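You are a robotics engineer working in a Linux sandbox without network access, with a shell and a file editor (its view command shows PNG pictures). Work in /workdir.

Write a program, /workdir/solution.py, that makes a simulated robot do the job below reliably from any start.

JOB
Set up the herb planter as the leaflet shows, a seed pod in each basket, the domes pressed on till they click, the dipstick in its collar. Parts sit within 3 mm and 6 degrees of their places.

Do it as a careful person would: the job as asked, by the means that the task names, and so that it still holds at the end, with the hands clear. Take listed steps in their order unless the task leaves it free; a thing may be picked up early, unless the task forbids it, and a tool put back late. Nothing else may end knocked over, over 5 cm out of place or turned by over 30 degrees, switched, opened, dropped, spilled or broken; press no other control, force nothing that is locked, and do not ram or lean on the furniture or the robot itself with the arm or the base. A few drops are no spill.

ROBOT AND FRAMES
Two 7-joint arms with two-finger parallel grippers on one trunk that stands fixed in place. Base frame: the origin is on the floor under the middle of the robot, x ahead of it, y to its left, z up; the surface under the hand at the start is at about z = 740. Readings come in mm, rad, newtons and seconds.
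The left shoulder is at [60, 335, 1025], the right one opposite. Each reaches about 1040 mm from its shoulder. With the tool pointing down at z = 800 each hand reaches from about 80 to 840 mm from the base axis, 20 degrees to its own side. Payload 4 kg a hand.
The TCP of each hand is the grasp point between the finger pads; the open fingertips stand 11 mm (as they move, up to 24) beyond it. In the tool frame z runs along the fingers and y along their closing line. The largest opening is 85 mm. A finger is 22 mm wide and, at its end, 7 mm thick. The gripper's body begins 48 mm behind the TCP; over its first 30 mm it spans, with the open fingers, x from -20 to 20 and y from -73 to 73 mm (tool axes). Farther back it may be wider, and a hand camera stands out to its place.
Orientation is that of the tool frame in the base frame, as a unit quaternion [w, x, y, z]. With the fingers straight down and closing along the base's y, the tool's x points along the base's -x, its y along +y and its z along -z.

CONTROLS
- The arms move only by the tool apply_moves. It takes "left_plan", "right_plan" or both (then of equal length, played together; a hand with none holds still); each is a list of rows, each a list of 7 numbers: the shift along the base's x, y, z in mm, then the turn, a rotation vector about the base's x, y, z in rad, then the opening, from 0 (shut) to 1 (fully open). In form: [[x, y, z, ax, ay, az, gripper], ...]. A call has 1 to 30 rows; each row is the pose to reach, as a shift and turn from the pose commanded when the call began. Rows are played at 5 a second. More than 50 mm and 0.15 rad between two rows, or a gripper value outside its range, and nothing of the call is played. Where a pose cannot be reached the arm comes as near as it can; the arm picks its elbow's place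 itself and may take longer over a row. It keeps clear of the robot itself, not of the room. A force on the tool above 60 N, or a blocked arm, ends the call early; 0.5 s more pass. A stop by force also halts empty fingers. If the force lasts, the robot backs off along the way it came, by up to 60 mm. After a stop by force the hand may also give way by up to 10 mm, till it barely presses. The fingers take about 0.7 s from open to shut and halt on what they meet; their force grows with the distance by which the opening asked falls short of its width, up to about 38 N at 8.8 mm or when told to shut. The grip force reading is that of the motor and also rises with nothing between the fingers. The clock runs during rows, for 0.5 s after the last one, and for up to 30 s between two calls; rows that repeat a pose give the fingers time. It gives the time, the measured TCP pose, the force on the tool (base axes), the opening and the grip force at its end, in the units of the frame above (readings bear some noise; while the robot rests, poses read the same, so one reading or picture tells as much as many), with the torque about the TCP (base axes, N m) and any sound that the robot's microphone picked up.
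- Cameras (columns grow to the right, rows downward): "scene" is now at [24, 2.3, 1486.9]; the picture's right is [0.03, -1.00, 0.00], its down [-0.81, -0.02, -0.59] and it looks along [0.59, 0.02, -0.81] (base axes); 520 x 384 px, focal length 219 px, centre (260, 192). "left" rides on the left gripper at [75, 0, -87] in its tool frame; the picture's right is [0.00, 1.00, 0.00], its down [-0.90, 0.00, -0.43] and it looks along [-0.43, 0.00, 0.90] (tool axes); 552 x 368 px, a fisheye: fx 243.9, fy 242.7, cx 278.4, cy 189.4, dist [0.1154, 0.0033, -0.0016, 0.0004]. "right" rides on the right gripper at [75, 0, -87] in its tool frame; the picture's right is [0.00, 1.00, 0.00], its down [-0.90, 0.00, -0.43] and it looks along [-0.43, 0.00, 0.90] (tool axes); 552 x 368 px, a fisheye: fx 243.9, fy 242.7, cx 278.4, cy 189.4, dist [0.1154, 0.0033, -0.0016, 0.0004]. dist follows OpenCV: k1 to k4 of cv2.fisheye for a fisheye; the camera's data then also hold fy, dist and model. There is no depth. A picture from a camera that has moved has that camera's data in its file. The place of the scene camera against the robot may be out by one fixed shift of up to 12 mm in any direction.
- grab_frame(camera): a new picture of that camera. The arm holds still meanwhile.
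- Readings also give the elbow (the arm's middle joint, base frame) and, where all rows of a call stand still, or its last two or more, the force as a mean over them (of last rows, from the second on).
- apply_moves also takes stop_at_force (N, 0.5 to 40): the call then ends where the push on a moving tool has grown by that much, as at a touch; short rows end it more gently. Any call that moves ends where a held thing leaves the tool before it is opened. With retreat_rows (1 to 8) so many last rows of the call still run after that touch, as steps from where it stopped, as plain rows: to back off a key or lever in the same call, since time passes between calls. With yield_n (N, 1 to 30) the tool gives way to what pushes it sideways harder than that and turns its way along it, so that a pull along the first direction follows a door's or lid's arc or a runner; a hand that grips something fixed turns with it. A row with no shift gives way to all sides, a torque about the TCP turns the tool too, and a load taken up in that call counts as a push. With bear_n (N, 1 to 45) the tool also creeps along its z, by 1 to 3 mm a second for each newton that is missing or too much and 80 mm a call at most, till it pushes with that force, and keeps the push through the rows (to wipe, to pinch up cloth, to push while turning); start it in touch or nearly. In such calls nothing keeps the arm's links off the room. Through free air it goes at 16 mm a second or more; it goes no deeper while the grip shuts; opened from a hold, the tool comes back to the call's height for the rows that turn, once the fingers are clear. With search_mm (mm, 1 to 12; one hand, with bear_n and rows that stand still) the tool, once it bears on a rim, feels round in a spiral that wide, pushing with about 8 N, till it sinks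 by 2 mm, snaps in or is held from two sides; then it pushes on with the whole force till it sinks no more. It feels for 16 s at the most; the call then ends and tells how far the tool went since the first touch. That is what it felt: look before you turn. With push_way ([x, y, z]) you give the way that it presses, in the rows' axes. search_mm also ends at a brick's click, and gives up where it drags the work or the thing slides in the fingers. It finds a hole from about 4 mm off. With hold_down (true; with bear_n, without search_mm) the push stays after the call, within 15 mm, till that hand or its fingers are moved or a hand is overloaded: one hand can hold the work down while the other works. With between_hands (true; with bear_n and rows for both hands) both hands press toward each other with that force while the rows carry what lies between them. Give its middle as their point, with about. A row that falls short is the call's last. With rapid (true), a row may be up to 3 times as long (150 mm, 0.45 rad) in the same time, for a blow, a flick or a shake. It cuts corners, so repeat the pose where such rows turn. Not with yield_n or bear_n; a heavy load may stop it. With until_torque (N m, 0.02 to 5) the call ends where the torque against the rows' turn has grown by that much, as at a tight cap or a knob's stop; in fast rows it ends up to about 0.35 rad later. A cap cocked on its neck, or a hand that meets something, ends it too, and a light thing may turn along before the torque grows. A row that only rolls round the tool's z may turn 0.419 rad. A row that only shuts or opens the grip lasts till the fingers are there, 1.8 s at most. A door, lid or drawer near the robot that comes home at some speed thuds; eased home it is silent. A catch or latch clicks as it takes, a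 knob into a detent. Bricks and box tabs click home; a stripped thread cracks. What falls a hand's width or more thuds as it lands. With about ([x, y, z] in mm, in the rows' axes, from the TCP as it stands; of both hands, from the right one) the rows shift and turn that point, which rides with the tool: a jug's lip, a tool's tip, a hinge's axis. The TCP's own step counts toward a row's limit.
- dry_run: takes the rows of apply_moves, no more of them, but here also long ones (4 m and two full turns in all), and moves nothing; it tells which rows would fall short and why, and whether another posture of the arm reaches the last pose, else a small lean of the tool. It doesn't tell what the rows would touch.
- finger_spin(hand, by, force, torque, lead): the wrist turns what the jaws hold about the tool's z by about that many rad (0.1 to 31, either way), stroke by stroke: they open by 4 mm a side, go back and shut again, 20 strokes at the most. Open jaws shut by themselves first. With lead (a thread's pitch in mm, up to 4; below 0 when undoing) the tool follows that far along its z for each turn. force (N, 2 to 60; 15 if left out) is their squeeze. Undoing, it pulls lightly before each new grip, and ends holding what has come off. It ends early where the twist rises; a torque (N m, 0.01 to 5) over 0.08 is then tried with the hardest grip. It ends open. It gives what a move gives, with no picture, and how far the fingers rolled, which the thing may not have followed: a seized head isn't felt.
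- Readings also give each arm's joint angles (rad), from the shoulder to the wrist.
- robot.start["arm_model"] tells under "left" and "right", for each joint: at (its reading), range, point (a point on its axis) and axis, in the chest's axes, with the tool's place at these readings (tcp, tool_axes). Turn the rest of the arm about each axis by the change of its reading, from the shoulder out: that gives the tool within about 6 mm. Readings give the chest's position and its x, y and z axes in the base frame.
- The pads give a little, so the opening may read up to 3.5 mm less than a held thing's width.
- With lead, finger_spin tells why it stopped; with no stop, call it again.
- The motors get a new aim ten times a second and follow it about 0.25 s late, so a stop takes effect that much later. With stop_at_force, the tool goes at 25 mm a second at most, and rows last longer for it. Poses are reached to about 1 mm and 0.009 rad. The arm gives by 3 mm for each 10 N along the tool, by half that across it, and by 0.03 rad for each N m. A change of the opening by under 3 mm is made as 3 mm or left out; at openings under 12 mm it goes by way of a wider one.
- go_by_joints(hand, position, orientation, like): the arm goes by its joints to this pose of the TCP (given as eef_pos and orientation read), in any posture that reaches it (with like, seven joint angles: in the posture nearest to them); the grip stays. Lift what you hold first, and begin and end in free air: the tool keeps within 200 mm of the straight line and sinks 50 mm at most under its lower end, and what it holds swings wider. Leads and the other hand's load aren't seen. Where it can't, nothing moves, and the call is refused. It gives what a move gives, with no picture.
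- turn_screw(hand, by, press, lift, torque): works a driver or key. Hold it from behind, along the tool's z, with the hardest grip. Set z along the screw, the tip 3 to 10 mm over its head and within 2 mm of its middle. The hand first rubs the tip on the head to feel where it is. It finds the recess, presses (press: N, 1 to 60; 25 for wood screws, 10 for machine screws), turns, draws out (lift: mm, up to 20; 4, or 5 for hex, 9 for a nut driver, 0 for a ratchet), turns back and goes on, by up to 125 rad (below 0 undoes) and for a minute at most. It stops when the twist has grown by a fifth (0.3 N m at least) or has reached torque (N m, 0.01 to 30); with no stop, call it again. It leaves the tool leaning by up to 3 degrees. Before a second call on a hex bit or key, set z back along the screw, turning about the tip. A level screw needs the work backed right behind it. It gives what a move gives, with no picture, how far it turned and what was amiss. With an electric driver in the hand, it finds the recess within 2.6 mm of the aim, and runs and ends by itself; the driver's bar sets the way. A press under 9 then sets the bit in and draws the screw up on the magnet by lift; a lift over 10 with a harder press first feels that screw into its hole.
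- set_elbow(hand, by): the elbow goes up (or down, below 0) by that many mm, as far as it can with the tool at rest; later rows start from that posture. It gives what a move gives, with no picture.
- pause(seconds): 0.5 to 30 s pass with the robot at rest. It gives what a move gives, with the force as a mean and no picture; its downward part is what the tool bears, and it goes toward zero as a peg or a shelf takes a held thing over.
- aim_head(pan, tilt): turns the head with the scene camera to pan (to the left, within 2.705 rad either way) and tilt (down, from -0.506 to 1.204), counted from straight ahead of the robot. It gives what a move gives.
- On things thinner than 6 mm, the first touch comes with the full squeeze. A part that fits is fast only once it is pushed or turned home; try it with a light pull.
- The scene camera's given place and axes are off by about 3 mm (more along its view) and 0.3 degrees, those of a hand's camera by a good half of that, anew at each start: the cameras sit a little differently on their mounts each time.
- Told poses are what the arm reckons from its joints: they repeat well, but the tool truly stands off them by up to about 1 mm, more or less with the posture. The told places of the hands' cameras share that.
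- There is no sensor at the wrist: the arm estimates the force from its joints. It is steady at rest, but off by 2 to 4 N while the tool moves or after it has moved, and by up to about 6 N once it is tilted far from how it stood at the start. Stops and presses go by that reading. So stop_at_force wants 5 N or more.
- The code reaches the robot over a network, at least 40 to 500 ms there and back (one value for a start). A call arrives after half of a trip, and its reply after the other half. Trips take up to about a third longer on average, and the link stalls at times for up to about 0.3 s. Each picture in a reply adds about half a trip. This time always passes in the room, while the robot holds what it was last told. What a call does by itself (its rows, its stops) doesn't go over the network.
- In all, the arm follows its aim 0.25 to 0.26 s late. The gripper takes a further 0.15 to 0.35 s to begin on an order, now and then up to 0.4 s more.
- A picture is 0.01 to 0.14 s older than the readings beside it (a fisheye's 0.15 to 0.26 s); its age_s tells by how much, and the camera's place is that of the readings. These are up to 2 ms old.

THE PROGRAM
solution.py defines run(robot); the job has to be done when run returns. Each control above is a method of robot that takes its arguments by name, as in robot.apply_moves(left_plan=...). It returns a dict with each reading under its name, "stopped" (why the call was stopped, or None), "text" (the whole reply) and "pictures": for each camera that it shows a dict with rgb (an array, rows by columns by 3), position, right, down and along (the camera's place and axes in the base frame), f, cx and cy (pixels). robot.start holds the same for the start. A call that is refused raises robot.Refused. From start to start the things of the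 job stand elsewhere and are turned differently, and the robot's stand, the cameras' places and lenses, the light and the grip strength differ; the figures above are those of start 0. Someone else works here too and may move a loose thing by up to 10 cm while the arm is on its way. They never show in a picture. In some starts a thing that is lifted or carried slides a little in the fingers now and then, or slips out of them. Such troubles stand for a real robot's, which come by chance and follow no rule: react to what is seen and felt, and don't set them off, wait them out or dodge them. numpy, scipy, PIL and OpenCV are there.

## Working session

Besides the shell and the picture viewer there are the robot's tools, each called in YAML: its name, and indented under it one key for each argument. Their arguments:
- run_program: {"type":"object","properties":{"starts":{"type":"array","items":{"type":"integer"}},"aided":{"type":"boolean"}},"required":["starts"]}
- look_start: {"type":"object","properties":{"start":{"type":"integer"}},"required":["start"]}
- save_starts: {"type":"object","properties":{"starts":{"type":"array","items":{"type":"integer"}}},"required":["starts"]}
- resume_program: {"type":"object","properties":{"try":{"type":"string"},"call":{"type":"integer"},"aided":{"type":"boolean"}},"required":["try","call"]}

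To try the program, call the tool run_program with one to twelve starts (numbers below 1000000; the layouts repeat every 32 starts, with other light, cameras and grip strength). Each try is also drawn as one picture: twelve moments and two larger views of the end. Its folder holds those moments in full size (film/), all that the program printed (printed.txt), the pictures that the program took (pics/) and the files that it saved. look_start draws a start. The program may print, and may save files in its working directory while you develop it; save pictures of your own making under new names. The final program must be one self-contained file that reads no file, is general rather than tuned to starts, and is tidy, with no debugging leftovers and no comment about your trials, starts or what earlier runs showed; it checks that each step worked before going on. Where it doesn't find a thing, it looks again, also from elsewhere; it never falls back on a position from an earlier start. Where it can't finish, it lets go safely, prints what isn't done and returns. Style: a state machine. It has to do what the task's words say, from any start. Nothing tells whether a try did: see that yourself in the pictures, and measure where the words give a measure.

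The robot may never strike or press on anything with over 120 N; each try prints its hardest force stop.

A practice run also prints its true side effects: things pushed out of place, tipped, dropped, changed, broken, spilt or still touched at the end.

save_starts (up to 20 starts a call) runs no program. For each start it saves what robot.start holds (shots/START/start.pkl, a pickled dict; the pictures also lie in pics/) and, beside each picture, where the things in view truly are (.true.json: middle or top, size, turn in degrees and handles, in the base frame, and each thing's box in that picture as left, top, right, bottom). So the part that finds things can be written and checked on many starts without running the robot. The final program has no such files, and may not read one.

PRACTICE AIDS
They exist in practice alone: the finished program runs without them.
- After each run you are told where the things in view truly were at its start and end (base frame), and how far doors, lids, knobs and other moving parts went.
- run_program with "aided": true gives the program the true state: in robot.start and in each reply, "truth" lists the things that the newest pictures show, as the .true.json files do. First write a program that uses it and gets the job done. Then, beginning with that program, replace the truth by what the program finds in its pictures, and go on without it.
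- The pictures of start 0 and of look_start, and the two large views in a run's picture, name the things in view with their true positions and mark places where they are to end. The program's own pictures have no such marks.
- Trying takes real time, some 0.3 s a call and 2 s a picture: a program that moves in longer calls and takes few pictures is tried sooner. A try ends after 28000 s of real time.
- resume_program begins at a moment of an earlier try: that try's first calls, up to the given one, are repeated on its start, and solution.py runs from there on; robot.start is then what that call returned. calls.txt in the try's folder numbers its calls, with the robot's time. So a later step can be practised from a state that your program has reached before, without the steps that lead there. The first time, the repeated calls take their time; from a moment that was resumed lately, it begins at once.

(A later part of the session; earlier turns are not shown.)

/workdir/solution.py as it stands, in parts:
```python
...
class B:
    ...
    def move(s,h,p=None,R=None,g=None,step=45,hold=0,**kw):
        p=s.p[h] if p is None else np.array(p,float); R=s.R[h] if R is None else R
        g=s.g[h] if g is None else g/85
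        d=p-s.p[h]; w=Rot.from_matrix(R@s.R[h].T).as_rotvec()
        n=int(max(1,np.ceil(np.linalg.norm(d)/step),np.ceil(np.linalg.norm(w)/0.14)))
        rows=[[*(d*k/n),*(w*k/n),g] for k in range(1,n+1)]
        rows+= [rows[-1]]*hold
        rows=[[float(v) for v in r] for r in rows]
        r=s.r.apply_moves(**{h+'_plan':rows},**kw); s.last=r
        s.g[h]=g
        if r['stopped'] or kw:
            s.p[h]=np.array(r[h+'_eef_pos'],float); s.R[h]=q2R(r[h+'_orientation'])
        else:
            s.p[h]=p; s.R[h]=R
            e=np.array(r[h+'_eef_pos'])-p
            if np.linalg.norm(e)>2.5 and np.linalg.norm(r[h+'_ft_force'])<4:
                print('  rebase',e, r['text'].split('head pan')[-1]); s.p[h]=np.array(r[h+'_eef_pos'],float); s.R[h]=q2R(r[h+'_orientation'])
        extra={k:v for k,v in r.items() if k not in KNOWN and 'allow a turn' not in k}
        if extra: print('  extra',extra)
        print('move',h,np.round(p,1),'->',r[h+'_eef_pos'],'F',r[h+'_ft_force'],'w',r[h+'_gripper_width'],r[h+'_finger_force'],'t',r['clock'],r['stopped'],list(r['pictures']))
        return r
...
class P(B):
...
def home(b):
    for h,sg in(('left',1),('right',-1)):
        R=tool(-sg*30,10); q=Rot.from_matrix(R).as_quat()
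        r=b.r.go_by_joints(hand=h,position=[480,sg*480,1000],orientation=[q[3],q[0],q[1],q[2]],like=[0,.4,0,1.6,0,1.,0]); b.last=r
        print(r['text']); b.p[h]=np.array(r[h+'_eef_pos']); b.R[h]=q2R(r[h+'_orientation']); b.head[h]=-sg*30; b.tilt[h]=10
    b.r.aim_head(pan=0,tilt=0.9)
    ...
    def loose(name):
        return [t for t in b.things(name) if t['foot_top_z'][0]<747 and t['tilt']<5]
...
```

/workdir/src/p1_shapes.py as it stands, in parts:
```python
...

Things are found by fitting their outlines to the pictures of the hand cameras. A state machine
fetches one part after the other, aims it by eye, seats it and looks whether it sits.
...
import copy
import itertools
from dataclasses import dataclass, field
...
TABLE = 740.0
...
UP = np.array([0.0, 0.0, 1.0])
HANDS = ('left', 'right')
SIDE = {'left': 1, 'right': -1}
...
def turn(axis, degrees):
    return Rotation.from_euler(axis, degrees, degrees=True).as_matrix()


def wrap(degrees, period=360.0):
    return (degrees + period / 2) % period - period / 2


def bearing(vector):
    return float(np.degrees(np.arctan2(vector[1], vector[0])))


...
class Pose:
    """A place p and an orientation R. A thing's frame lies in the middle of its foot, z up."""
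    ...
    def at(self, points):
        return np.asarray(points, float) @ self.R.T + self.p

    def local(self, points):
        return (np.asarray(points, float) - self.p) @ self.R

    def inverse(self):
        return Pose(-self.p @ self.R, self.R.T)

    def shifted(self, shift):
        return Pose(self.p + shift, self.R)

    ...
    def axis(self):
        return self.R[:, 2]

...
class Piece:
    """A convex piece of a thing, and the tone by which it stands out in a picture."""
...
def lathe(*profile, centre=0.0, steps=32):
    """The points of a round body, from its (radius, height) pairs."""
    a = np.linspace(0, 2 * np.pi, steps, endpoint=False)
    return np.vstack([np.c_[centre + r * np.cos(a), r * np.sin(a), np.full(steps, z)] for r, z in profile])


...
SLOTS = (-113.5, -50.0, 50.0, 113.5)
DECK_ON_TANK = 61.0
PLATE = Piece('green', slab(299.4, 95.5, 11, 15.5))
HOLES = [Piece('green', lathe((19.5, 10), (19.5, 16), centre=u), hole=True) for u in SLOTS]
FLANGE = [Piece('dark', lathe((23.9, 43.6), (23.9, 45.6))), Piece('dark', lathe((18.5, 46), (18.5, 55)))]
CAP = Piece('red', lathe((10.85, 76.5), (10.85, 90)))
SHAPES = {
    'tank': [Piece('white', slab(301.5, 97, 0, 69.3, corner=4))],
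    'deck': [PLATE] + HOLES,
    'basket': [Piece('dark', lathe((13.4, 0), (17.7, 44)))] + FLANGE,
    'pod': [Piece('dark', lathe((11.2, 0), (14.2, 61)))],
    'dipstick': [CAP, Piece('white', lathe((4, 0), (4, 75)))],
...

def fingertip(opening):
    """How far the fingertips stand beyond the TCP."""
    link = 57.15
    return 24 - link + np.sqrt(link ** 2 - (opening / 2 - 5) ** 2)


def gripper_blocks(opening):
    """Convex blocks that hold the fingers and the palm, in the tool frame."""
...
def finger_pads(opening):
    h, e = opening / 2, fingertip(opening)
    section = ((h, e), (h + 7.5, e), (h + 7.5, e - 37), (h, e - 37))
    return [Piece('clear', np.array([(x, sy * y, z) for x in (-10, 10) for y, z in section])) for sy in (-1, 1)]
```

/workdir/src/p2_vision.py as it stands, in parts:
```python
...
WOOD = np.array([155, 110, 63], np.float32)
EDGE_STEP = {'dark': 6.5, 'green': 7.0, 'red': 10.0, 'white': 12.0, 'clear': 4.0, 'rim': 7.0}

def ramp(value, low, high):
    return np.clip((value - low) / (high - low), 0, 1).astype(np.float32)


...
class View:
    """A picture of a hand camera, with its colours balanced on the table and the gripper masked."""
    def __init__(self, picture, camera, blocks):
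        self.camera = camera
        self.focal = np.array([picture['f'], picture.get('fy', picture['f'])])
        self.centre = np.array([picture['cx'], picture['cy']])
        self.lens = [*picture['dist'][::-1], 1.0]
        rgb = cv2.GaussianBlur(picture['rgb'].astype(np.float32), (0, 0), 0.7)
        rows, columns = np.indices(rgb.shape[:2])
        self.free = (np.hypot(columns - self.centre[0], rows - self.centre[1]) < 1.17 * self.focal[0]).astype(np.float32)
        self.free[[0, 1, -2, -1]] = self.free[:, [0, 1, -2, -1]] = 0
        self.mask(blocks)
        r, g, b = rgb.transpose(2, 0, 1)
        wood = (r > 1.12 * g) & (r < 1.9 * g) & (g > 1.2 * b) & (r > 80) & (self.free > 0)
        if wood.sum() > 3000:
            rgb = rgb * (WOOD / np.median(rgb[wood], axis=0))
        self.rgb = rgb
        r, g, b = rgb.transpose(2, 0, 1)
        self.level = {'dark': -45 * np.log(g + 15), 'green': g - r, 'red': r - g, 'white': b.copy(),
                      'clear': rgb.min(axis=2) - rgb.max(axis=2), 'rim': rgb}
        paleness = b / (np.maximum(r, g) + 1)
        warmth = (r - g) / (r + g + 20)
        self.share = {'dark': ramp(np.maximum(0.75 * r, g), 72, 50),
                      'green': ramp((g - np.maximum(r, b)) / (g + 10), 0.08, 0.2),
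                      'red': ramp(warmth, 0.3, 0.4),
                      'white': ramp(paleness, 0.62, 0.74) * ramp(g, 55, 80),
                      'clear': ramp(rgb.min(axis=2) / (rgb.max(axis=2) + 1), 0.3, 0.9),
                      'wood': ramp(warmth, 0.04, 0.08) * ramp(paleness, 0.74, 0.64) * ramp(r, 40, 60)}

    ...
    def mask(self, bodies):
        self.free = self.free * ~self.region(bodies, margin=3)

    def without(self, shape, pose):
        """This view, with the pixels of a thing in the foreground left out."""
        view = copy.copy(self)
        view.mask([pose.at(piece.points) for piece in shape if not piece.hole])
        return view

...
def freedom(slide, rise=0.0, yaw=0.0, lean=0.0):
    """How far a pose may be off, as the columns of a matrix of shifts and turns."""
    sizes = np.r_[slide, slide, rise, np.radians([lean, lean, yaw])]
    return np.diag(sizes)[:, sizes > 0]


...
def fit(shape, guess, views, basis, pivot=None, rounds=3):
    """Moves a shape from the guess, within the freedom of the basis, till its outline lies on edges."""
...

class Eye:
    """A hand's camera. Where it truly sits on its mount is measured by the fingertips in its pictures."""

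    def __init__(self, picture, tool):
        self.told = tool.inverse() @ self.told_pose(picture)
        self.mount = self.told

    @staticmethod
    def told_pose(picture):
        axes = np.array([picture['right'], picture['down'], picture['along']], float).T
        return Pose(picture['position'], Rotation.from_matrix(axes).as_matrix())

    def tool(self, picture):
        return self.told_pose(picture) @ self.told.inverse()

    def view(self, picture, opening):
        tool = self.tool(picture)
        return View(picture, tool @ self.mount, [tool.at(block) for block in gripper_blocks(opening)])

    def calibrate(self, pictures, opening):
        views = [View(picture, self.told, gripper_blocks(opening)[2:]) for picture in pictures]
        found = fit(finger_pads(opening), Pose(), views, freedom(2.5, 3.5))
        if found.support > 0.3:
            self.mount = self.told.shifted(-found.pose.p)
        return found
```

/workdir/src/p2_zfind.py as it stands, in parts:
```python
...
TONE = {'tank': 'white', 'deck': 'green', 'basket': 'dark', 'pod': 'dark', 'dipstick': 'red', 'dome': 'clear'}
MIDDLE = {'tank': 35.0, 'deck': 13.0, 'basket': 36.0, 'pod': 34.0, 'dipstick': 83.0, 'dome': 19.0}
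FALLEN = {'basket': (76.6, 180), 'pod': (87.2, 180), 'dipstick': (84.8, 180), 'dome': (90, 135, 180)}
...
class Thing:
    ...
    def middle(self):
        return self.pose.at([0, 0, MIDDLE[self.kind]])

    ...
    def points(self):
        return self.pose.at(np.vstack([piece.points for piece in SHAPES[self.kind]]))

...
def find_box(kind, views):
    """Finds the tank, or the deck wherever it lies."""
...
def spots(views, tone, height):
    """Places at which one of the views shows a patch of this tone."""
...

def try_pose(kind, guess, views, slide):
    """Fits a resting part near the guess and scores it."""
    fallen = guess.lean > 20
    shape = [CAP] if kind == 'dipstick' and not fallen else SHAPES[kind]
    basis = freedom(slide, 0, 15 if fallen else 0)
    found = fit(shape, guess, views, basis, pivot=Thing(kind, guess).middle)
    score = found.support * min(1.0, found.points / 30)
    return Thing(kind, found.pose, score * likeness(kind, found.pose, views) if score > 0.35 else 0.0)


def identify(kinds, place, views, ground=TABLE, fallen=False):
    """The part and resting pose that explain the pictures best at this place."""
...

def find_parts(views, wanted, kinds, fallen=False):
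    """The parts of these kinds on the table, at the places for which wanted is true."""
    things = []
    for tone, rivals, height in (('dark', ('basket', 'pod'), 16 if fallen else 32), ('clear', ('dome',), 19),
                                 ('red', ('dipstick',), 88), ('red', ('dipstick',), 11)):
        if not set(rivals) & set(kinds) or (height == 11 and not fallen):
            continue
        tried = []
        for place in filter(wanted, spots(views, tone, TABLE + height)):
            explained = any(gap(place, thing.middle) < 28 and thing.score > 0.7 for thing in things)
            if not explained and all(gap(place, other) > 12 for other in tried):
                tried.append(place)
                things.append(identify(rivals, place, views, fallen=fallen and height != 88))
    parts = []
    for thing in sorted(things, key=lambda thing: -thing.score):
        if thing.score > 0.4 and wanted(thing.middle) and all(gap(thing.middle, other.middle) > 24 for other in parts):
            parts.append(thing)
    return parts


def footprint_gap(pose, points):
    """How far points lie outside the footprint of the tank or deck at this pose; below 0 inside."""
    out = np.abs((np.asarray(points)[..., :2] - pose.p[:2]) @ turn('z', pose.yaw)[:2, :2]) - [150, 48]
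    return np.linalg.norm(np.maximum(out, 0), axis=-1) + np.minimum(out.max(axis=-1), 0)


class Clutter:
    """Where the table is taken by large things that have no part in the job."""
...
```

```bash
cd /workdir/src; python - <<'E'
s=open('p2_vision.py').read()
a=s.index('\n\nclass Eye')
s=s[:a]
s=s.replace("ramp(paleness, 0.74, 0.64)","ramp(paleness, 0.70, 0.60)")
s=s.replace("'rim': 7.0}","'rim': 7.0, 'brown': 4.0}").replace("'white': b.copy(),\n                      'clear'","'white': b.copy(), 'brown': r - b,\n                      'clear'")
open('p2_vision.py','w').write(s)
s=open('p1_shapes.py').read()
s=s.replace('''

def fingertip''','''SEATED_SHAPES = {**SHAPES, 'basket': FLANGE, 'dipstick': [CAP], 'pod': [Piece('brown', lathe((13.8, 52), (14.2, 61)))]}
BODIES = {kind: [piece.points for piece in shape if not piece.hole] for kind, shape in SHAPES.items()}
BODIES['deck'].append(lathe((13, 16), (13, 36)))
BODIES['holder'] = [lathe((28, 0), (28, 8)), lathe((13, 8), (13, 50))]


def fingertip''',1).replace("}\nSEATED","}\nSEATED")
s=s.replace("Piece('dark', lathe((11.2, 0), (14.2, 61)))],","Piece('dark', lathe((11.2, 0), (14.2, 61)))],")
open('p1_shapes.py','w').write(s)
s=open('p2_zfind.py').read()
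s=s.replace("return self.pose.at(np.vstack([piece.points for piece in SHAPES[self.kind]]))","return self.pose.at(np.vstack(BODIES[self.kind]))")
s=s.replace("'dome': 19.0}","'dome': 19.0, 'holder': 25.0}")
open('p2_zfind.py','w').write(s)
E
cat > p3_arm.py <<'E'


# ---------------------------------------------------------------- the arms

SHOULDER = {hand: np.array([60.0, 335.0 * side, 1025.0]) for hand, side in SIDE.items()}
REST_JOINTS = [0.0, 0.4, 0.0, 1.6, 0.0, 1.0, 0.0]
FULL_OPENING = 85.0
TOUCH = 7.0


class Trouble(Exception):
    """A step did not go as meant."""


class Dropped(Trouble):
    """The held part has left the fingers."""


def tool_turn(heading, slant):
    """Fingers down and slanted toward the heading, with the camera on the far side."""
    return turn('z', heading) @ turn('y', -slant) @ np.diag([1.0, -1.0, -1.0])


def heading_of(pose):
    return bearing(pose.R[:, 1]) + 90


def wrist_roll(hand, pose):
    """The tool's heading, counted from the direction in which the arm is stretched."""
    return wrap(heading_of(pose) - bearing(pose.p - SHOULDER[hand]))


def rotation_between(start, end):
    return Rotation.from_matrix(end @ start.T).as_rotvec()


class Arm:
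    """One arm, with its gripper and its camera. aim is the pose last commanded."""

    def __init__(self, robot, hand, sounds):
        self.robot, self.hand, self.sounds = robot, hand, sounds
        self.reading = robot.start
        self.aim = self.pose
        self.opening = FULL_OPENING
        self.holding = False
        picture = robot.start['pictures'][hand]
        self.mount = self.pose.inverse() @ Pose(picture['position'], self.camera_turn(picture))
        self.rest = Pose([480, 480 * SIDE[hand], 1000], tool_turn(-30 * SIDE[hand], 10))

    @property
    def pose(self):
        w, x, y, z = self.reading[f'{self.hand}_orientation']
        return Pose(self.reading[f'{self.hand}_eef_pos'], Rotation.from_quat([x, y, z, w]).as_matrix())

    @property
    def width(self):
        return self.reading[f'{self.hand}_gripper_width']

    @staticmethod
    def camera_turn(picture):
        return Rotation.from_matrix(np.array([picture['right'], picture['down'], picture['along']]).T).as_matrix()

    def call(self, control, **arguments):
        """Uses a control, and tells whether it was stopped."""
        self.reading = getattr(self.robot, control)(**arguments)
        self.sounds.append(str(self.reading.get('heard', '')))
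        stopped = self.reading['stopped']
        if stopped:
            self.aim = self.pose
        if self.holding and (self.width < self.opening + 0.6 or 'left the tool' in (stopped or '')):
            self.holding = False
            raise Dropped('the part slipped out of the fingers')
        return bool(stopped)

    def path(self, start, goal, step, angle=0.13):
        """Poses from start to goal. The heading turns the way that doesn't wind up the wrist."""
        first, last = (bearing(pose.p - SHOULDER[self.hand]) + wrist_roll(self.hand, pose) for pose in (start, goal))
        level = turn('z', -first) @ start.R
        nod = rotation_between(level, turn('z', -last) @ goal.R)
        sweep = np.hypot(np.radians(last - first), np.linalg.norm(nod))
        count = int(max(np.linalg.norm(goal.p - start.p) / step, sweep / angle)) + 1
        return [Pose(start.p + t * (goal.p - start.p),
                     turn('z', first + t * (last - first)) @ Rotation.from_rotvec(t * nod).as_matrix() @ level)
                for t in np.arange(1, count + 1) / count]

    def plan(self, poses):
        rows = [[*(pose.p - self.aim.p), *rotation_between(self.aim.R, pose.R), self.opening / FULL_OPENING] for pose in poses]
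        return {f'{self.hand}_plan': np.array(rows).tolist()}

    def play(self, poses, **options):
        plan = self.plan(poses)
        self.aim = poses[-1]
        return self.call('apply_moves', **plan, **options)

    def reaches(self, route):
        poses = [pose for start, goal in zip([self.aim] + route, route) for pose in self.path(start, goal, 200, 0.7)]
        try:
            return 'fall short' not in self.robot.dry_run(**self.plan(poses))['text']
        except self.robot.Refused:
            return False

    def move(self, goal, step=40):
        """Goes to a pose through free air."""
        for _ in range(3):
            poses = self.path(self.aim, goal, step)
            for first in range(0, len(poses), 20):
                if self.play(poses[first:first + 20]):
                    raise Trouble(self.reading['stopped'])
            if np.linalg.norm(self.pose.p - goal.p) < 3 and np.linalg.norm(rotation_between(self.pose.R, goal.R)) < 0.03:
                return
            self.aim = self.pose
        raise Trouble(f'the {self.hand} arm does not reach its goal')

    def trim(self, goal):
        """Goes to a pose close by, allowing for what the arm now stands off its aim."""
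        self.move(Pose(self.aim.p + goal.p - self.pose.p, goal.R @ self.pose.R.T @ self.aim.R), step=15)

    def lower(self, height):
        """Goes straight down to this height of the TCP or to a touch, and gives the height still missing."""
        start = self.aim
        if self.play(self.path(start, start.shifted((height - self.pose.p[2]) * UP), 8), stop_at_force=TOUCH):
            self.aim = start.shifted((self.pose.p[2] - start.p[2]) * UP)
        return self.pose.p[2] - height

    def lift(self, height):
        self.move(self.aim.shifted(height * UP), step=25)

    def grip(self, opening):
        self.holding, self.opening = False, opening
        self.play([self.aim] * 3)

    def press(self, force):
        self.play([self.aim] * 7, bear_n=force, push_way=[0, 0, -1])
        self.aim = self.pose

    def unfold(self):
        """Takes up the rest pose in the posture from which the whole table is in reach."""
        x, y, z, w = Rotation.from_matrix(self.rest.R).as_quat()
        self.call('go_by_joints', hand=self.hand, position=self.rest.p.tolist(), orientation=[w, x, y, z], like=REST_JOINTS)
        self.aim = self.pose

    def wound_up(self):
        return np.abs(np.subtract(self.reading[f'{self.hand}_joint angles'], REST_JOINTS)).max() > 1.5

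    def snapshot(self):
        """A picture taken at rest, with the tool's pose."""
        self.call('pause', seconds=0.5)
        picture = self.robot.grab_frame(camera=self.hand)['pictures'][self.hand]
        return picture, Pose(self.pose.p, self.camera_turn(picture) @ self.mount.R.T)

    def view(self, picture, tool):
        view = View(picture, tool @ self.mount, [tool.at(block) for block in gripper_blocks(self.width)])
        view.tool = tool
        return view

    def look(self):
        return self.view(*self.snapshot())

    def calibrate(self, pictures):
        """Measures by the fingertips in its pictures where the camera truly sits on the hand."""
        views = [View(picture, self.mount, gripper_blocks(self.width)[2:]) for picture in pictures]
        found = fit(finger_pads(self.width), Pose(), views, freedom(2.5, 3.5))
        if found.support > 0.3:
            self.mount = self.mount.shifted(-found.pose.p)
E
cat > p4_plan.py <<'E'


# ---------------------------------------------------------------- the table and the planning of grasps

@dataclass(frozen=True)
class Handling:
    """How a kind of part is held and seated. Heights count from the part's foot."""
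    grip: float  # height at which it is gripped
    depth: float  # how far behind the fingertips
    width: float  # its width there
    wide: float  # opening to take it
    shut: float  # opening asked to hold it
    slant: float  # slant of the tool that shows it best
    seat: float  # height of its foot when seated, over the deck's foot
    entry: float  # height over the seat at which it enters the planter
    release: float  # height over the seat at which it is let go
    play: float  # how well it has to be aimed


HANDLING = {
    'deck': Handling(30, 7, 26, 46, 15, 30, 0, 9, -1.5, 0.5),
    'basket': Handling(44.5, 7, 47, 66, 43, 10, -28, 44, 8, 1.2),
    'pod': Handling(53, 10, 28, 48, 25, 10, -24, 51, 12, 1.2),
    'dipstick': Handling(84, 8, 22, 44, 16, 10, -39, 75, 3, 0.4),
    'dome': Handling(18, 8, 44, 62, 40, 30, 18, 22, -0.5, 0.4),
}
STEPS = {'deck': (0.0,), 'basket': SLOTS, 'pod': SLOTS, 'dipstick': (0.0,), 'dome': SLOTS}
HEADINGS = np.arange(-180, 180, 15)
LEAST_ROOM = 1.5


@functools.lru_cache
def hand_points(opening):
    """Points on the fingers, the gripper's body, the camera and the wrist, in the tool frame."""
    camera = np.array(list(itertools.product((45, 100), (-28, 28), (-125, -74))), float)
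    blocks = [(block[:, None] + block).reshape(-1, 3) / 2 for block in gripper_blocks(opening) + [camera]]
    body = lathe((40, -80), (42, -110), (45, -150), (48, -200), (50, -255), (50, -310), steps=12)
    return np.unique(np.vstack(blocks + [body]), axis=0)


def strain(hand, tool):
    """How awkward a tool pose is for the arm; infinite if it is out of reach."""
    upper, fore = 420.0, 314.0
    wrist = tool.at([0, 0, -310]) - SHOULDER[hand]
    span, roll = np.linalg.norm(wrist), wrist_roll(hand, tool)
    if not 290 < span < 722 or abs(roll) > 140:
        return np.inf
    out = wrist / span
    over = UP - out * out[2]
    foot = (upper ** 2 + span ** 2 - fore ** 2) / (2 * span)
    elbow = out * foot + over / np.linalg.norm(over) * np.sqrt(upper ** 2 - foot ** 2)
    bend = np.degrees(np.arccos(np.clip((wrist - elbow) @ tool.axis / fore, -1, 1)))
    return (max(0, 25 - bend) / 5 + max(0, bend - 100) / 3 + max(0, span - 675) / 8 + max(0, 340 - span) / 15
            + abs(roll + 30 * SIDE[hand]) / 60)


class Obstacles:
    """Things as upright prisms with rounded outlines, for measuring the room that a hand has."""

    def __init__(self, things, clutter):
        self.clutter, rows = clutter, []
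        for thing in things:
            box = thing.kind in ('tank', 'deck')
            yaw = thing.pose.yaw if box else bearing(thing.pose.axis)
            for number, body in enumerate(BODIES[thing.kind]):
                points = thing.pose.at(body) @ turn('z', yaw)
                low, high = points.min(axis=0), points.max(axis=0)
                half = (high - low)[:2] / 2
                radius = 0 if box and number == 0 else half.min()
                rows.append([*(turn('z', yaw) @ (low + high) / 2)[:2], np.radians(yaw), *(half - radius), radius, high[2]])
        self.prisms = np.array(rows)
        self.top = self.prisms[:, -1].max()

    def room(self, points):
        """The least distance of the points from each thing near them, from the clutter and from the table."""
        low = points[points[:, 2] < self.top + 15]
        rooms = [points[:, 2].min() - TABLE, self.clutter.gap(points[points[:, 2] < TABLE + 270]).min(initial=99)]
        if len(low):
            near = np.linalg.norm(self.prisms[:, :2] - low[:, :2].mean(axis=0), axis=1) < 300
            x, y, yaw, a, b, radius, top = self.prisms[near].T[..., None]
            dx, dy, dz = low[:, 0] - x, low[:, 1] - y, low[:, 2] - top
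            u, v = np.abs(dx * np.cos(yaw) + dy * np.sin(yaw)) - a, np.abs(dy * np.cos(yaw) - dx * np.sin(yaw)) - b
            out = np.hypot(np.maximum(u, 0), np.maximum(v, 0)) + np.minimum(np.maximum(u, v), 0) - radius
            rooms += list(np.where(dz > 0, np.hypot(np.maximum(out, 0), dz), np.maximum(out, dz)).min(axis=1))
        return np.array(rooms)

    def cost(self, points):
        rooms = self.room(points)
        return np.inf if rooms.min() < LEAST_ROOM else float(np.sum(np.maximum(13 - rooms[1:], 0) ** 2) / 12)


@dataclass
class Scene:
    """What is known of the table."""
    tank: Thing = None
    clutter: Clutter = None
    holder: Thing = None
    planter: Pose = None  # the deck's frame once it lies on the tank
    loose: list = field(default_factory=list)
    seated: dict = field(default_factory=dict)  # (kind, slot): offset from its place, in the planter's frame

    def __post_init__(self):
        self.planter = Pose()

    def seat(self, kind, slot):
        """The pose of a part in its place."""
        offset = self.seated.get(('basket', slot), (0, 0)) if kind in ('pod', 'dome') else (0, 0)
        return self.planter @ Pose([slot + offset[0], offset[1], HANDLING[kind].seat])

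    def set_planter(self, pose):
        self.planter = Pose([*pose.p[:2], TABLE + DECK_ON_TANK], turn('z', pose.yaw))
        self.tank = Thing('tank', self.planter.shifted(-DECK_ON_TANK * UP))

    def missing(self, kind):
        return [slot for slot in STEPS[kind] if (kind, slot) not in self.seated]

    def built(self):
        return [self.tank] + [Thing(kind, self.seat(kind, slot)) for kind, slot in self.seated]

    def boxes(self):
        return [self.tank] + [thing for thing in self.loose if thing.kind == 'deck']

    def obstacles(self, but=None):
        things = self.built() + self.loose + [self.holder] * (self.holder is not None)
        return Obstacles([thing for thing in things if thing is not but], self.clutter)

    def open_table(self, place):
        return self.clutter.gap(place) > 6 and all(footprint_gap(box.pose, place) > 4 for box in self.boxes())

    def masked(self, view):
        view = copy.copy(view)
        view.mask([thing.pose.at(body) for thing in self.built() + self.boxes()[1:] for body in BODIES[thing.kind]])
        return view


def straighten(axis):
    """The least turn that takes an axis to the vertical."""
    return Rotation.align_vectors([UP], [axis])[0].as_matrix()


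def load_points(kind, hold):
    return hold.at(np.vstack(BODIES[kind])[::4])


def raised(tool, points, level):
    """The tool pose, shifted so that the lowest of these points of its frame is at this level."""
    return tool.shifted((level - tool.at(points)[:, 2].min()) * UP)


@dataclass
class Grasp:
    cost: float
    hand: str
    tool: Pose
    hold: Pose  # the part in the tool frame
    slant: float  # angle between the fingers and the part's axis


def grasp_pose(thing, heading, slant):
    """The tool pose that takes a part; heading and slant count from the part's axis."""
    handling = HANDLING[thing.kind]
    R = straighten(thing.pose.axis).T @ tool_turn(heading, slant)
    tool = Pose(thing.pose.at([0, 0, handling.grip]) - R[:, 2] * (fingertip(handling.width) - handling.depth), R)
    shortfall = TABLE + 2.5 - tool.at(hand_points(handling.width))[:, 2].min()
    return tool.shifted(np.clip(shortfall, 0, 5) * UP)


def grasps(thing, obstacles):
    """All ways to take a part where it is, the best first."""
    handling, found = HANDLING[thing.kind], []
    if thing.kind == 'deck':
        ways = itertools.product((thing.pose.yaw - 90, thing.pose.yaw + 90), (30, 20, 40))
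    elif thing.upright:
        ways = itertools.product(HEADINGS, (0, 10, 20, 30, 40))
    else:
        ways = itertools.product(bearing(thing.pose.axis) + HEADINGS, range(-180, 180, 10))
    for heading, slant in ways:
        tool = grasp_pose(thing, heading, slant)
        hold = tool.inverse() @ thing.pose
        load = load_points(thing.kind, hold)
        if tool.axis[2] > -0.45 or abs(tool.R[2, 1]) > 0.5 or np.any((load[:, 2] < -40) & (np.abs(load[:, 0]) < 36)):
            continue
        high = raised(tool, np.vstack([load, hand_points(handling.wide)]), obstacles.top + 20)
        strains = {hand: strain(hand, tool) + strain(hand, high) for hand in HANDS}
        if min(strains.values()) < np.inf:
            cost = (obstacles.cost(tool.at(np.vstack([hand_points(handling.wide), hand_points(handling.width)])))
                    + abs(slant - handling.slant) / (3 if handling.slant == 30 else 10) + 10 * abs(tool.R[2, 1]))
            found += [Grasp(cost + strains[hand], hand, tool, hold, slant) for hand in HANDS if cost + strains[hand] < np.inf]
    return sorted(found, key=lambda grasp: grasp.cost)


def releases(kind, hand, hold, goal, obstacles, rises):
    """All tool poses that bring a held part to its goal, with their costs, the best first."""
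    handling, found = HANDLING[kind], []
    points = hand_points(handling.width + 11)
    for spin in (0, 180) if kind == 'deck' else HEADINGS:
        tool = goal @ Pose(R=turn('z', spin)) @ hold.inverse()
        high = raised(tool, np.vstack([load_points(kind, hold), points]), obstacles.top + 20)
        cost = strain(hand, tool) + strain(hand, high)
        if cost < np.inf:
            cost, rise = min((cost + obstacles.cost(tool.shifted(rise * UP).at(points)) + (rise - rises[0]) / 2, rise) for rise in rises)
            found += [(cost, tool.shifted(rise * UP))] * bool(cost < np.inf)
    return sorted(found, key=lambda option: option[0])


@dataclass
class Errand:
    """One part's way from where it is to its seat or, with no slot, to a better pose on the table."""
    cost: float
    thing: Thing
    grasp: Grasp
    slot: float
    goal: Pose
    release: Pose


def seatings(scene, kind, hand, hold, slot, obstacles):
    least = HANDLING[kind].release
    rises = [least + extra for extra in ((0,) if least < 0 else (0, 4, 8))]
    return releases(kind, hand, hold, scene.seat(kind, slot), obstacles, rises)


def errands(scene, things):
    """The ways to seat one of these parts, the best first."""
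    found = []
    for thing in things:
        obstacles, options = scene.obstacles(but=thing), {}
        for grasp in grasps(thing, obstacles):
            for slot in scene.missing(thing.kind) if -50 <= grasp.slant <= 80 else ():
                key = grasp.hand, grasp.slant, slot
                if key not in options:
                    options[key] = seatings(scene, thing.kind, grasp.hand, grasp.hold, slot, obstacles)[:2]
                found += [Errand(grasp.cost + cost + gap(grasp.tool.p, release.p) / 100, thing, grasp, slot,
                                 scene.seat(thing.kind, slot), release) for cost, release in options[key]]
    return sorted(found, key=lambda errand: errand.cost)
E
sed -i 's/^import itertools/import functools\nimport itertools/' p1_shapes.py
cat > p5_job.py <<'E'


# ---------------------------------------------------------------- the job

SURVEY = ((420, 380), (690, 380), (690, 110), (420, 110))
SECOND_SURVEY = ((330, 560), (560, 570), (780, 500), (790, 240), (560, 250), (560, 0), (340, 230))
STAND_BACK = {'deck': 110.0}
MOST_SETBACKS = 10


class Job:
    """The state machine. Each state is a method that does its step, checks it and returns the next state."""

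    def __init__(self, robot):
        self.robot, self.sounds = robot, []
        self.arms = {hand: Arm(robot, hand, self.sounds) for hand in HANDS}
        self.arm = self.arms['left']
        self.scene = Scene()
        self.errand = self.hold = None
        self.clicked = set()
        self.setbacks = 0

    def run(self):
        state = self.prepare
        while state:
            try:
                state = state()
            except (Trouble, self.robot.Refused) as trouble:
                state = self.after_setback(trouble)

    def after_setback(self, trouble):
        print(f'Setback: {trouble}')
        self.setbacks += 1
        if self.setbacks > MOST_SETBACKS:
            return self.finish if self.setbacks == MOST_SETBACKS + 1 else None
        return self.search if isinstance(trouble, Dropped) else self.back_off

    # ---- moving about

    @property
    def kind(self):
        return self.errand.thing.kind

    @property
    def handling(self):
        return HANDLING[self.kind]

    def bulk(self):
        """Points on the hand and on what it holds, in the tool frame."""
        points = hand_points(self.arm.opening)
        return np.vstack([points, load_points(self.kind, self.hold)]) if self.arm.holding else points

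    def drawn_in(self, tool, bulk):
        """The tool pose, drawn toward the robot till the hand can turn clear of the clutter."""
        points = tool.at(bulk)
        sweep = np.linalg.norm((points - tool.p)[points[:, 2] < TABLE + 250, :2], axis=1).max(initial=0)
        while self.scene.clutter.gap(tool.p) < min(sweep, 160) and tool.p[0] > 650:
            tool = tool.shifted([-20, 0, 0])
        return tool

    def travel(self, goal, opening=None):
        """Rises over everything on the table and goes to a pose over the goal."""
        arm, bulk = self.arm, self.bulk()
        level = self.scene.obstacles().top + 20
        start, end = (pose.shifted(max(0, raised(pose, bulk, level).p[2] - pose.p[2]) * UP) for pose in (arm.aim, goal))
        if start.p[2] > arm.aim.p[2] + 2:
            arm.move(start, step=30)
        arm.opening = arm.opening if opening is None else opening
        route = [start, end]
        if gap(start.p, end.p) > 70 or np.linalg.norm(rotation_between(start.R, end.R)) > 0.3:
            leave, arrive = self.drawn_in(start, bulk), self.drawn_in(end, bulk)
            dip = max(level - pose.at(bulk)[:, 2].min() for pose in arm.path(leave, arrive, 50))
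            route[1:1] = [pose.shifted((dip if dip > 6 else 0) * UP) for pose in (leave, arrive)]
        for pose in route[1:-1]:
            if min(np.linalg.norm(pose.p - other.p) for other in (start, end)) > 1:
                arm.move(pose)
        arm.move(end)

    def park(self):
        if np.linalg.norm(self.arm.aim.p - self.arm.rest.p) > 5:
            self.travel(self.arm.rest)
        if self.arm.wound_up():
            self.arm.unfold()

    def use(self, hand):
        if self.arm.hand != hand:
            self.park()
            self.arm = self.arms[hand]

    def look_from(self, place, height=350.0):
        """Takes a view with the camera over this place, at this height over the table."""
        options = []
        for hand, swing, slant in itertools.product(HANDS, (-60, -30, 0, 30, 60), (25, 35, 45)):
            R = tool_turn(bearing(np.asarray(place)[:2] - SHOULDER[hand][:2]) + swing, slant)
            tool = Pose(np.array([*place[:2], TABLE + height]) - R @ self.arms[hand].mount.p, R)
            while self.scene.clutter.gap(tool.p) < 70 and tool.p[0] > 650:
                tool = tool.shifted([-20, 0, 0])
            options.append((strain(hand, tool) + slant / 5 + 3 * (hand != self.arm.hand), len(options), hand, tool))
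        cost, _, hand, tool = min(options)
        if cost == np.inf:
            return []
        self.use(hand)
        self.travel(tool, FULL_OPENING)
        return [self.arm.look()]

    # ---- keeping track of things

    def note_parts(self, views, centre, radius, fallen=()):
        """Brings the list of loose parts up to date round a place, and gives those that were seen."""
        scene = self.scene
        views = [scene.masked(view) for view in views]
        kinds = [kind for kind in FALLEN if scene.missing(kind)]
        seen = find_parts(views, lambda place: gap(place, centre) < radius and scene.open_table(place), kinds, fallen)
        seen = [thing for thing in seen if thing.kind in kinds]
        unseen = [thing for thing in scene.loose if thing.kind != 'deck']
        noted, new = [], []
        for thing in seen:
            twins = [other for other in unseen if gap(other.middle, thing.middle) < 22]
            if not twins:
                new.append(thing)
            elif twins[0].kind == thing.kind and (twins[0].upright or thing.kind in fallen):
                twins[0].pose = thing.pose
                unseen.remove(twins[0])
                noted.append(twins[0])
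        for thing in new:
            gone = [other for other in unseen if other.kind == thing.kind and gap(other.middle, centre) < radius]
            if sum(other.kind == thing.kind for other in scene.loose) < len(scene.missing(thing.kind)):
                scene.loose.append(thing)
                noted.append(thing)
            elif gone and thing.score > 0.5:
                moved = min(gone, key=lambda other: gap(other.middle, thing.middle))
                moved.pose = thing.pose
                unseen.remove(moved)
                noted.append(moved)
        for thing in noted:
            if thing.kind == 'dipstick' and thing.upright:
                scene.holder = Thing('holder', Pose([*thing.pose.p[:2], TABLE]))
        return noted

    def track(self, thing, view, slide):
        """Fits a loose part close to where it was, and gives how far it has moved; None if it isn't there."""
        if thing.kind == 'deck':
            found = fit(SHAPES['deck'], thing.pose, [view], freedom(slide, 0, slide / 2))
            found = Thing('deck', found.pose, found.support)
        else:
            found = try_pose(thing.kind, thing.pose, [view], slide, turning=slide)
        if found.score < 0.45:
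            return None
        moved = np.linalg.norm(found.points - thing.points, axis=1).max()
        thing.pose = found.pose
        return moved

    def see_planter(self, view, slide=5.0):
        """Fits the deck on the tank, or the bare tank, and gives its frame as this view shows it."""
        scene = self.scene
        if scene.missing('deck'):
            found = fit(SHAPES['tank'], scene.tank.pose, [view], freedom(slide, 1.5, slide / 3))
            found.pose = found.pose.shifted(DECK_ON_TANK * UP)
        else:
            shape = [PLATE] + [hole for hole, slot in zip(HOLES, SLOTS) if slot in scene.missing('basket')]
            found = fit(shape, scene.planter, [view], freedom(slide, 1.0, slide / 3))
        if found.support < 0.5 or found.points < 40:
            return None
        scene.set_planter(found.pose)
        return found.pose

    def see_load(self, view):
        """Measures how the part sits in the fingers, and gives the view with the part left out."""
        pose = view.tool @ self.hold
        basis = freedom(2.5, 1.5, 4 if self.kind == 'deck' else 0, 0 if self.kind == 'dome' else 3)
        found = fit(SHAPES[self.kind], pose, [view], basis, pivot=pose.at([0, 0, self.handling.grip]))
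        if found.support > 0.35:
            self.hold = view.tool.inverse() @ found.pose
        return view.without(SHAPES[self.kind], view.tool @ self.hold)

    def see_seated(self, view, kind, slot, planter):
        """Fits a part in its seat, and gives its offset in the planter's frame; None if it isn't there."""
        place = [slot, 0, HANDLING[kind].seat]
        found = fit(SEATED_SHAPES[kind], planter @ Pose(place), [view], freedom(2.5, 4))
        return planter.local(found.pose.p) - place if found.support > 0.4 else None

    # ---- states

    def prepare(self):
        """Unfolds the arms, calibrates their cameras and takes stock of the table."""
        views = []
        for arm in self.arms.values():
            arm.unfold()
        for hand, arm in self.arms.items():
            shots = []
            for x, y in SURVEY:
                R = tool_turn(0, 25)
                arm.move(Pose([x, y * SIDE[hand], TABLE + 350] - R @ arm.mount.p, R))
                shots.append(arm.snapshot())
            arm.calibrate([picture for picture, _ in shots])
            views += [arm.view(*shot) for shot in shots]
            arm.move(arm.rest)
        tank, deck = find_box('tank', views), find_box('deck', views)
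        if not tank or not deck:
            raise Trouble('the tank or the deck is not to be seen')
        self.scene = Scene(clutter=Clutter(views, [tank, deck]), loose=[deck])
        self.scene.set_planter(tank.pose)
        self.note_parts(views, tank.pose.p, np.inf)
        return self.choose

    def choose(self):
        """Picks the next part in the leaflet's order, with the hand, the grasp and the seat for it."""
        scene = self.scene
        kind = next((kind for kind in STEPS if scene.missing(kind)), None)
        if kind is None:
            return self.finish
        things = [thing for thing in scene.loose if thing.kind == kind]
        if not things:
            raise Trouble(f'no {kind} is to be seen')
        options = sorted(errands(scene, things), key=lambda errand: errand.cost + 1.5 * (errand.grasp.hand != self.arm.hand))
        for errand in options[:25]:
            self.use(errand.grasp.hand)
            over = [pose.shifted(70 * UP) for pose in (errand.grasp.tool, errand.release)]
            if self.arm.reaches([over[0], errand.grasp.tool, over[0], over[1], errand.release]):
                self.errand = errand
                return self.approach
        raise Trouble(f'no {kind} can be taken')

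    def approach(self):
        """Goes over the part and looks whether it and its neighbours are still where they were."""
        thing, grasp = self.errand.thing, self.errand.grasp
        self.travel(grasp.tool, self.handling.wide)
        view = self.arm.look()
        before = thing.pose
        self.note_parts([view], thing.middle, 150)
        if self.track(thing, view, 6) is None:
            return self.look_again
        return self.choose if gap(before.p, thing.pose.p) > 10 else self.take

    def look_again(self):
        """Looks from higher up for a part that is no longer at its place."""
        thing = self.errand.thing
        for shift in ([0, 0, 0], [-90, 90, 0], [-90, -90, 0]):
            views = self.look_from(thing.middle + shift, 300)
            if thing.kind == 'deck':
                found = find_box('deck', views)
                if found:
                    thing.pose = found.pose
                    return self.choose
            elif thing in self.note_parts(views, thing.middle, 200):
                return self.choose
        self.scene.loose.remove(thing)
        raise Trouble(f'the {thing.kind} is gone')

    def take(self):
        """Comes down round the part, looking on the way, and grips it."""
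        arm, thing, grasp, handling = self.arm, self.errand.thing, self.errand.grasp, self.handling
        first = thing.pose
        for _ in range(4):
            tool = thing.pose @ grasp.hold.inverse()
            arm.move(raised(tool, self.bulk(), thing.points[:, 2].max() + 10), step=25)
            moved = self.track(thing, arm.look(), 5)
            if moved is None:
                return self.look_again
            if gap(first.p, thing.pose.p) > 8:
                return self.choose
            if moved < 2:
                break
        tool = thing.pose @ grasp.hold.inverse()
        arm.trim(Pose([*tool.p[:2], arm.pose.p[2]], tool.R))
        if arm.lower(tool.p[2]) > 3:
            raise Trouble(f'the fingers met something on the way to the {thing.kind}')
        view = arm.look()
        moved = self.track(thing, view, 2)
        if moved is None or moved > 3.5:
            raise Trouble(f'the {thing.kind} is not between the fingers')
        arm.grip(handling.shut)
        if not max(handling.width - 3.5, handling.shut + 0.8) < arm.width < handling.width + 3.5:
            arm.grip(handling.wide)
            raise Trouble(f'the grip on the {thing.kind} failed')
        self.hold = view.tool.inverse() @ thing.pose
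        self.hold = self.hold.shifted([0, -self.hold.at([0, 0, handling.grip])[1], 0])
        self.scene.loose.remove(thing)
        arm.holding = True
        return self.carry

    def seating_pose(self, planter, rise):
        """The tool pose that holds the part straight and this high over its seat."""
        R = self.errand.release.R
        R = straighten(R @ self.hold.axis) @ R
        if self.kind == 'deck':
            R = turn('z', wrap(planter.yaw - bearing(R @ self.hold.R[:, 0]), 180)) @ R
        return Pose(self.scene.seat(self.kind, self.errand.slot).p + rise * UP - R @ self.hold.p, R)

    def carry(self):
        """Carries the part to just before its seat, where the camera shows both, and measures them."""
        for back in (STAND_BACK.get(self.kind, 55.0), 110.0, 160.0):
            tool = self.seating_pose(self.scene.planter, 0)
            self.travel(tool.shifted(turn('z', heading_of(tool)) @ [-back, 0, 0]))
            view = self.see_load(self.arm.look())
            planter = self.see_planter(view) or self.see_planter(view, 20)
            if planter:
                break
        else:
            raise Trouble('the planter is not to be seen')
        if self.kind == 'dome':
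            found = fit(FLANGE, planter @ Pose([self.errand.slot, 0, HANDLING['basket'].seat]), [view], freedom(1.5))
            if found.support > 0.5:
                self.scene.seated['basket', self.errand.slot] = planter.local(found.pose.p)[:2] - [self.errand.slot, 0]
        return self.insert

    def insert(self):
        """Lines the part up over its seat by eye and lowers it. Where it catches, it tries again close by."""
        arm, handling, scene = self.arm, self.handling, self.scene
        rise = (self.errand.release @ self.errand.grasp.hold).p[2] - self.errand.goal.p[2]
        self.travel(self.seating_pose(scene.planter, 0))
        for dx, dy in ((0, 0), (0, 0), (1, 0), (-1, 0), (0, 1), (0, -1)):
            nudge = turn('z', heading_of(arm.aim)) @ [1.2 * dx, 1.2 * dy, 0]
            arm.move(self.seating_pose(scene.planter, handling.entry + 6).shifted(nudge), step=15)
            for _ in range(3):
                self.see_load(arm.look())
                tool = self.seating_pose(scene.planter, handling.entry + 4).shifted(nudge)
                foot = load_points(self.kind, self.hold)[:8]
                error = np.linalg.norm((tool.at(foot) - arm.pose.at(foot))[:, :2], axis=1).max()
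                if error > handling.play:
                    arm.trim(tool)
                if error < 1 + handling.play:
                    break
            self.sounds.clear()
            if arm.lower(self.seating_pose(scene.planter, rise).p[2]) < 4.5:
                return self.release
        raise Trouble(f'the {self.kind} does not go into its seat')

    def release(self):
        """Lets go and looks whether the part sits."""
        arm, scene, slot = self.arm, self.scene, self.errand.slot
        arm.grip(self.handling.width + 11)
        scene.seated[self.kind, slot] = np.zeros(2)
        self.travel(arm.aim)
        view = arm.look()
        planter = self.see_planter(view, 3) or scene.planter
        offset = planter.p - scene.planter.p if self.kind == 'deck' else self.see_seated(view, self.kind, slot, planter)
        self.note('seated', offset)
        self.setbacks = 0
        return self.press if self.kind == 'dome' else self.choose

    def press(self):
        """Presses the dome on with the shut fingers till it clicks."""
        slot, obstacles = self.errand.slot, self.scene.obstacles()
        top = self.scene.seat('dome', slot).at([0, 0, 37])
        options = []
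        for hand, heading, slant in itertools.product(HANDS, HEADINGS, (0, 10, 20, 30)):
            R = tool_turn(heading, slant)
            tool = Pose(top - R @ [-9 * (slant > 0), 0, fingertip(0)], R)
            swing = np.linalg.norm(rotation_between(self.arm.aim.R, R)) if hand == self.arm.hand else 8
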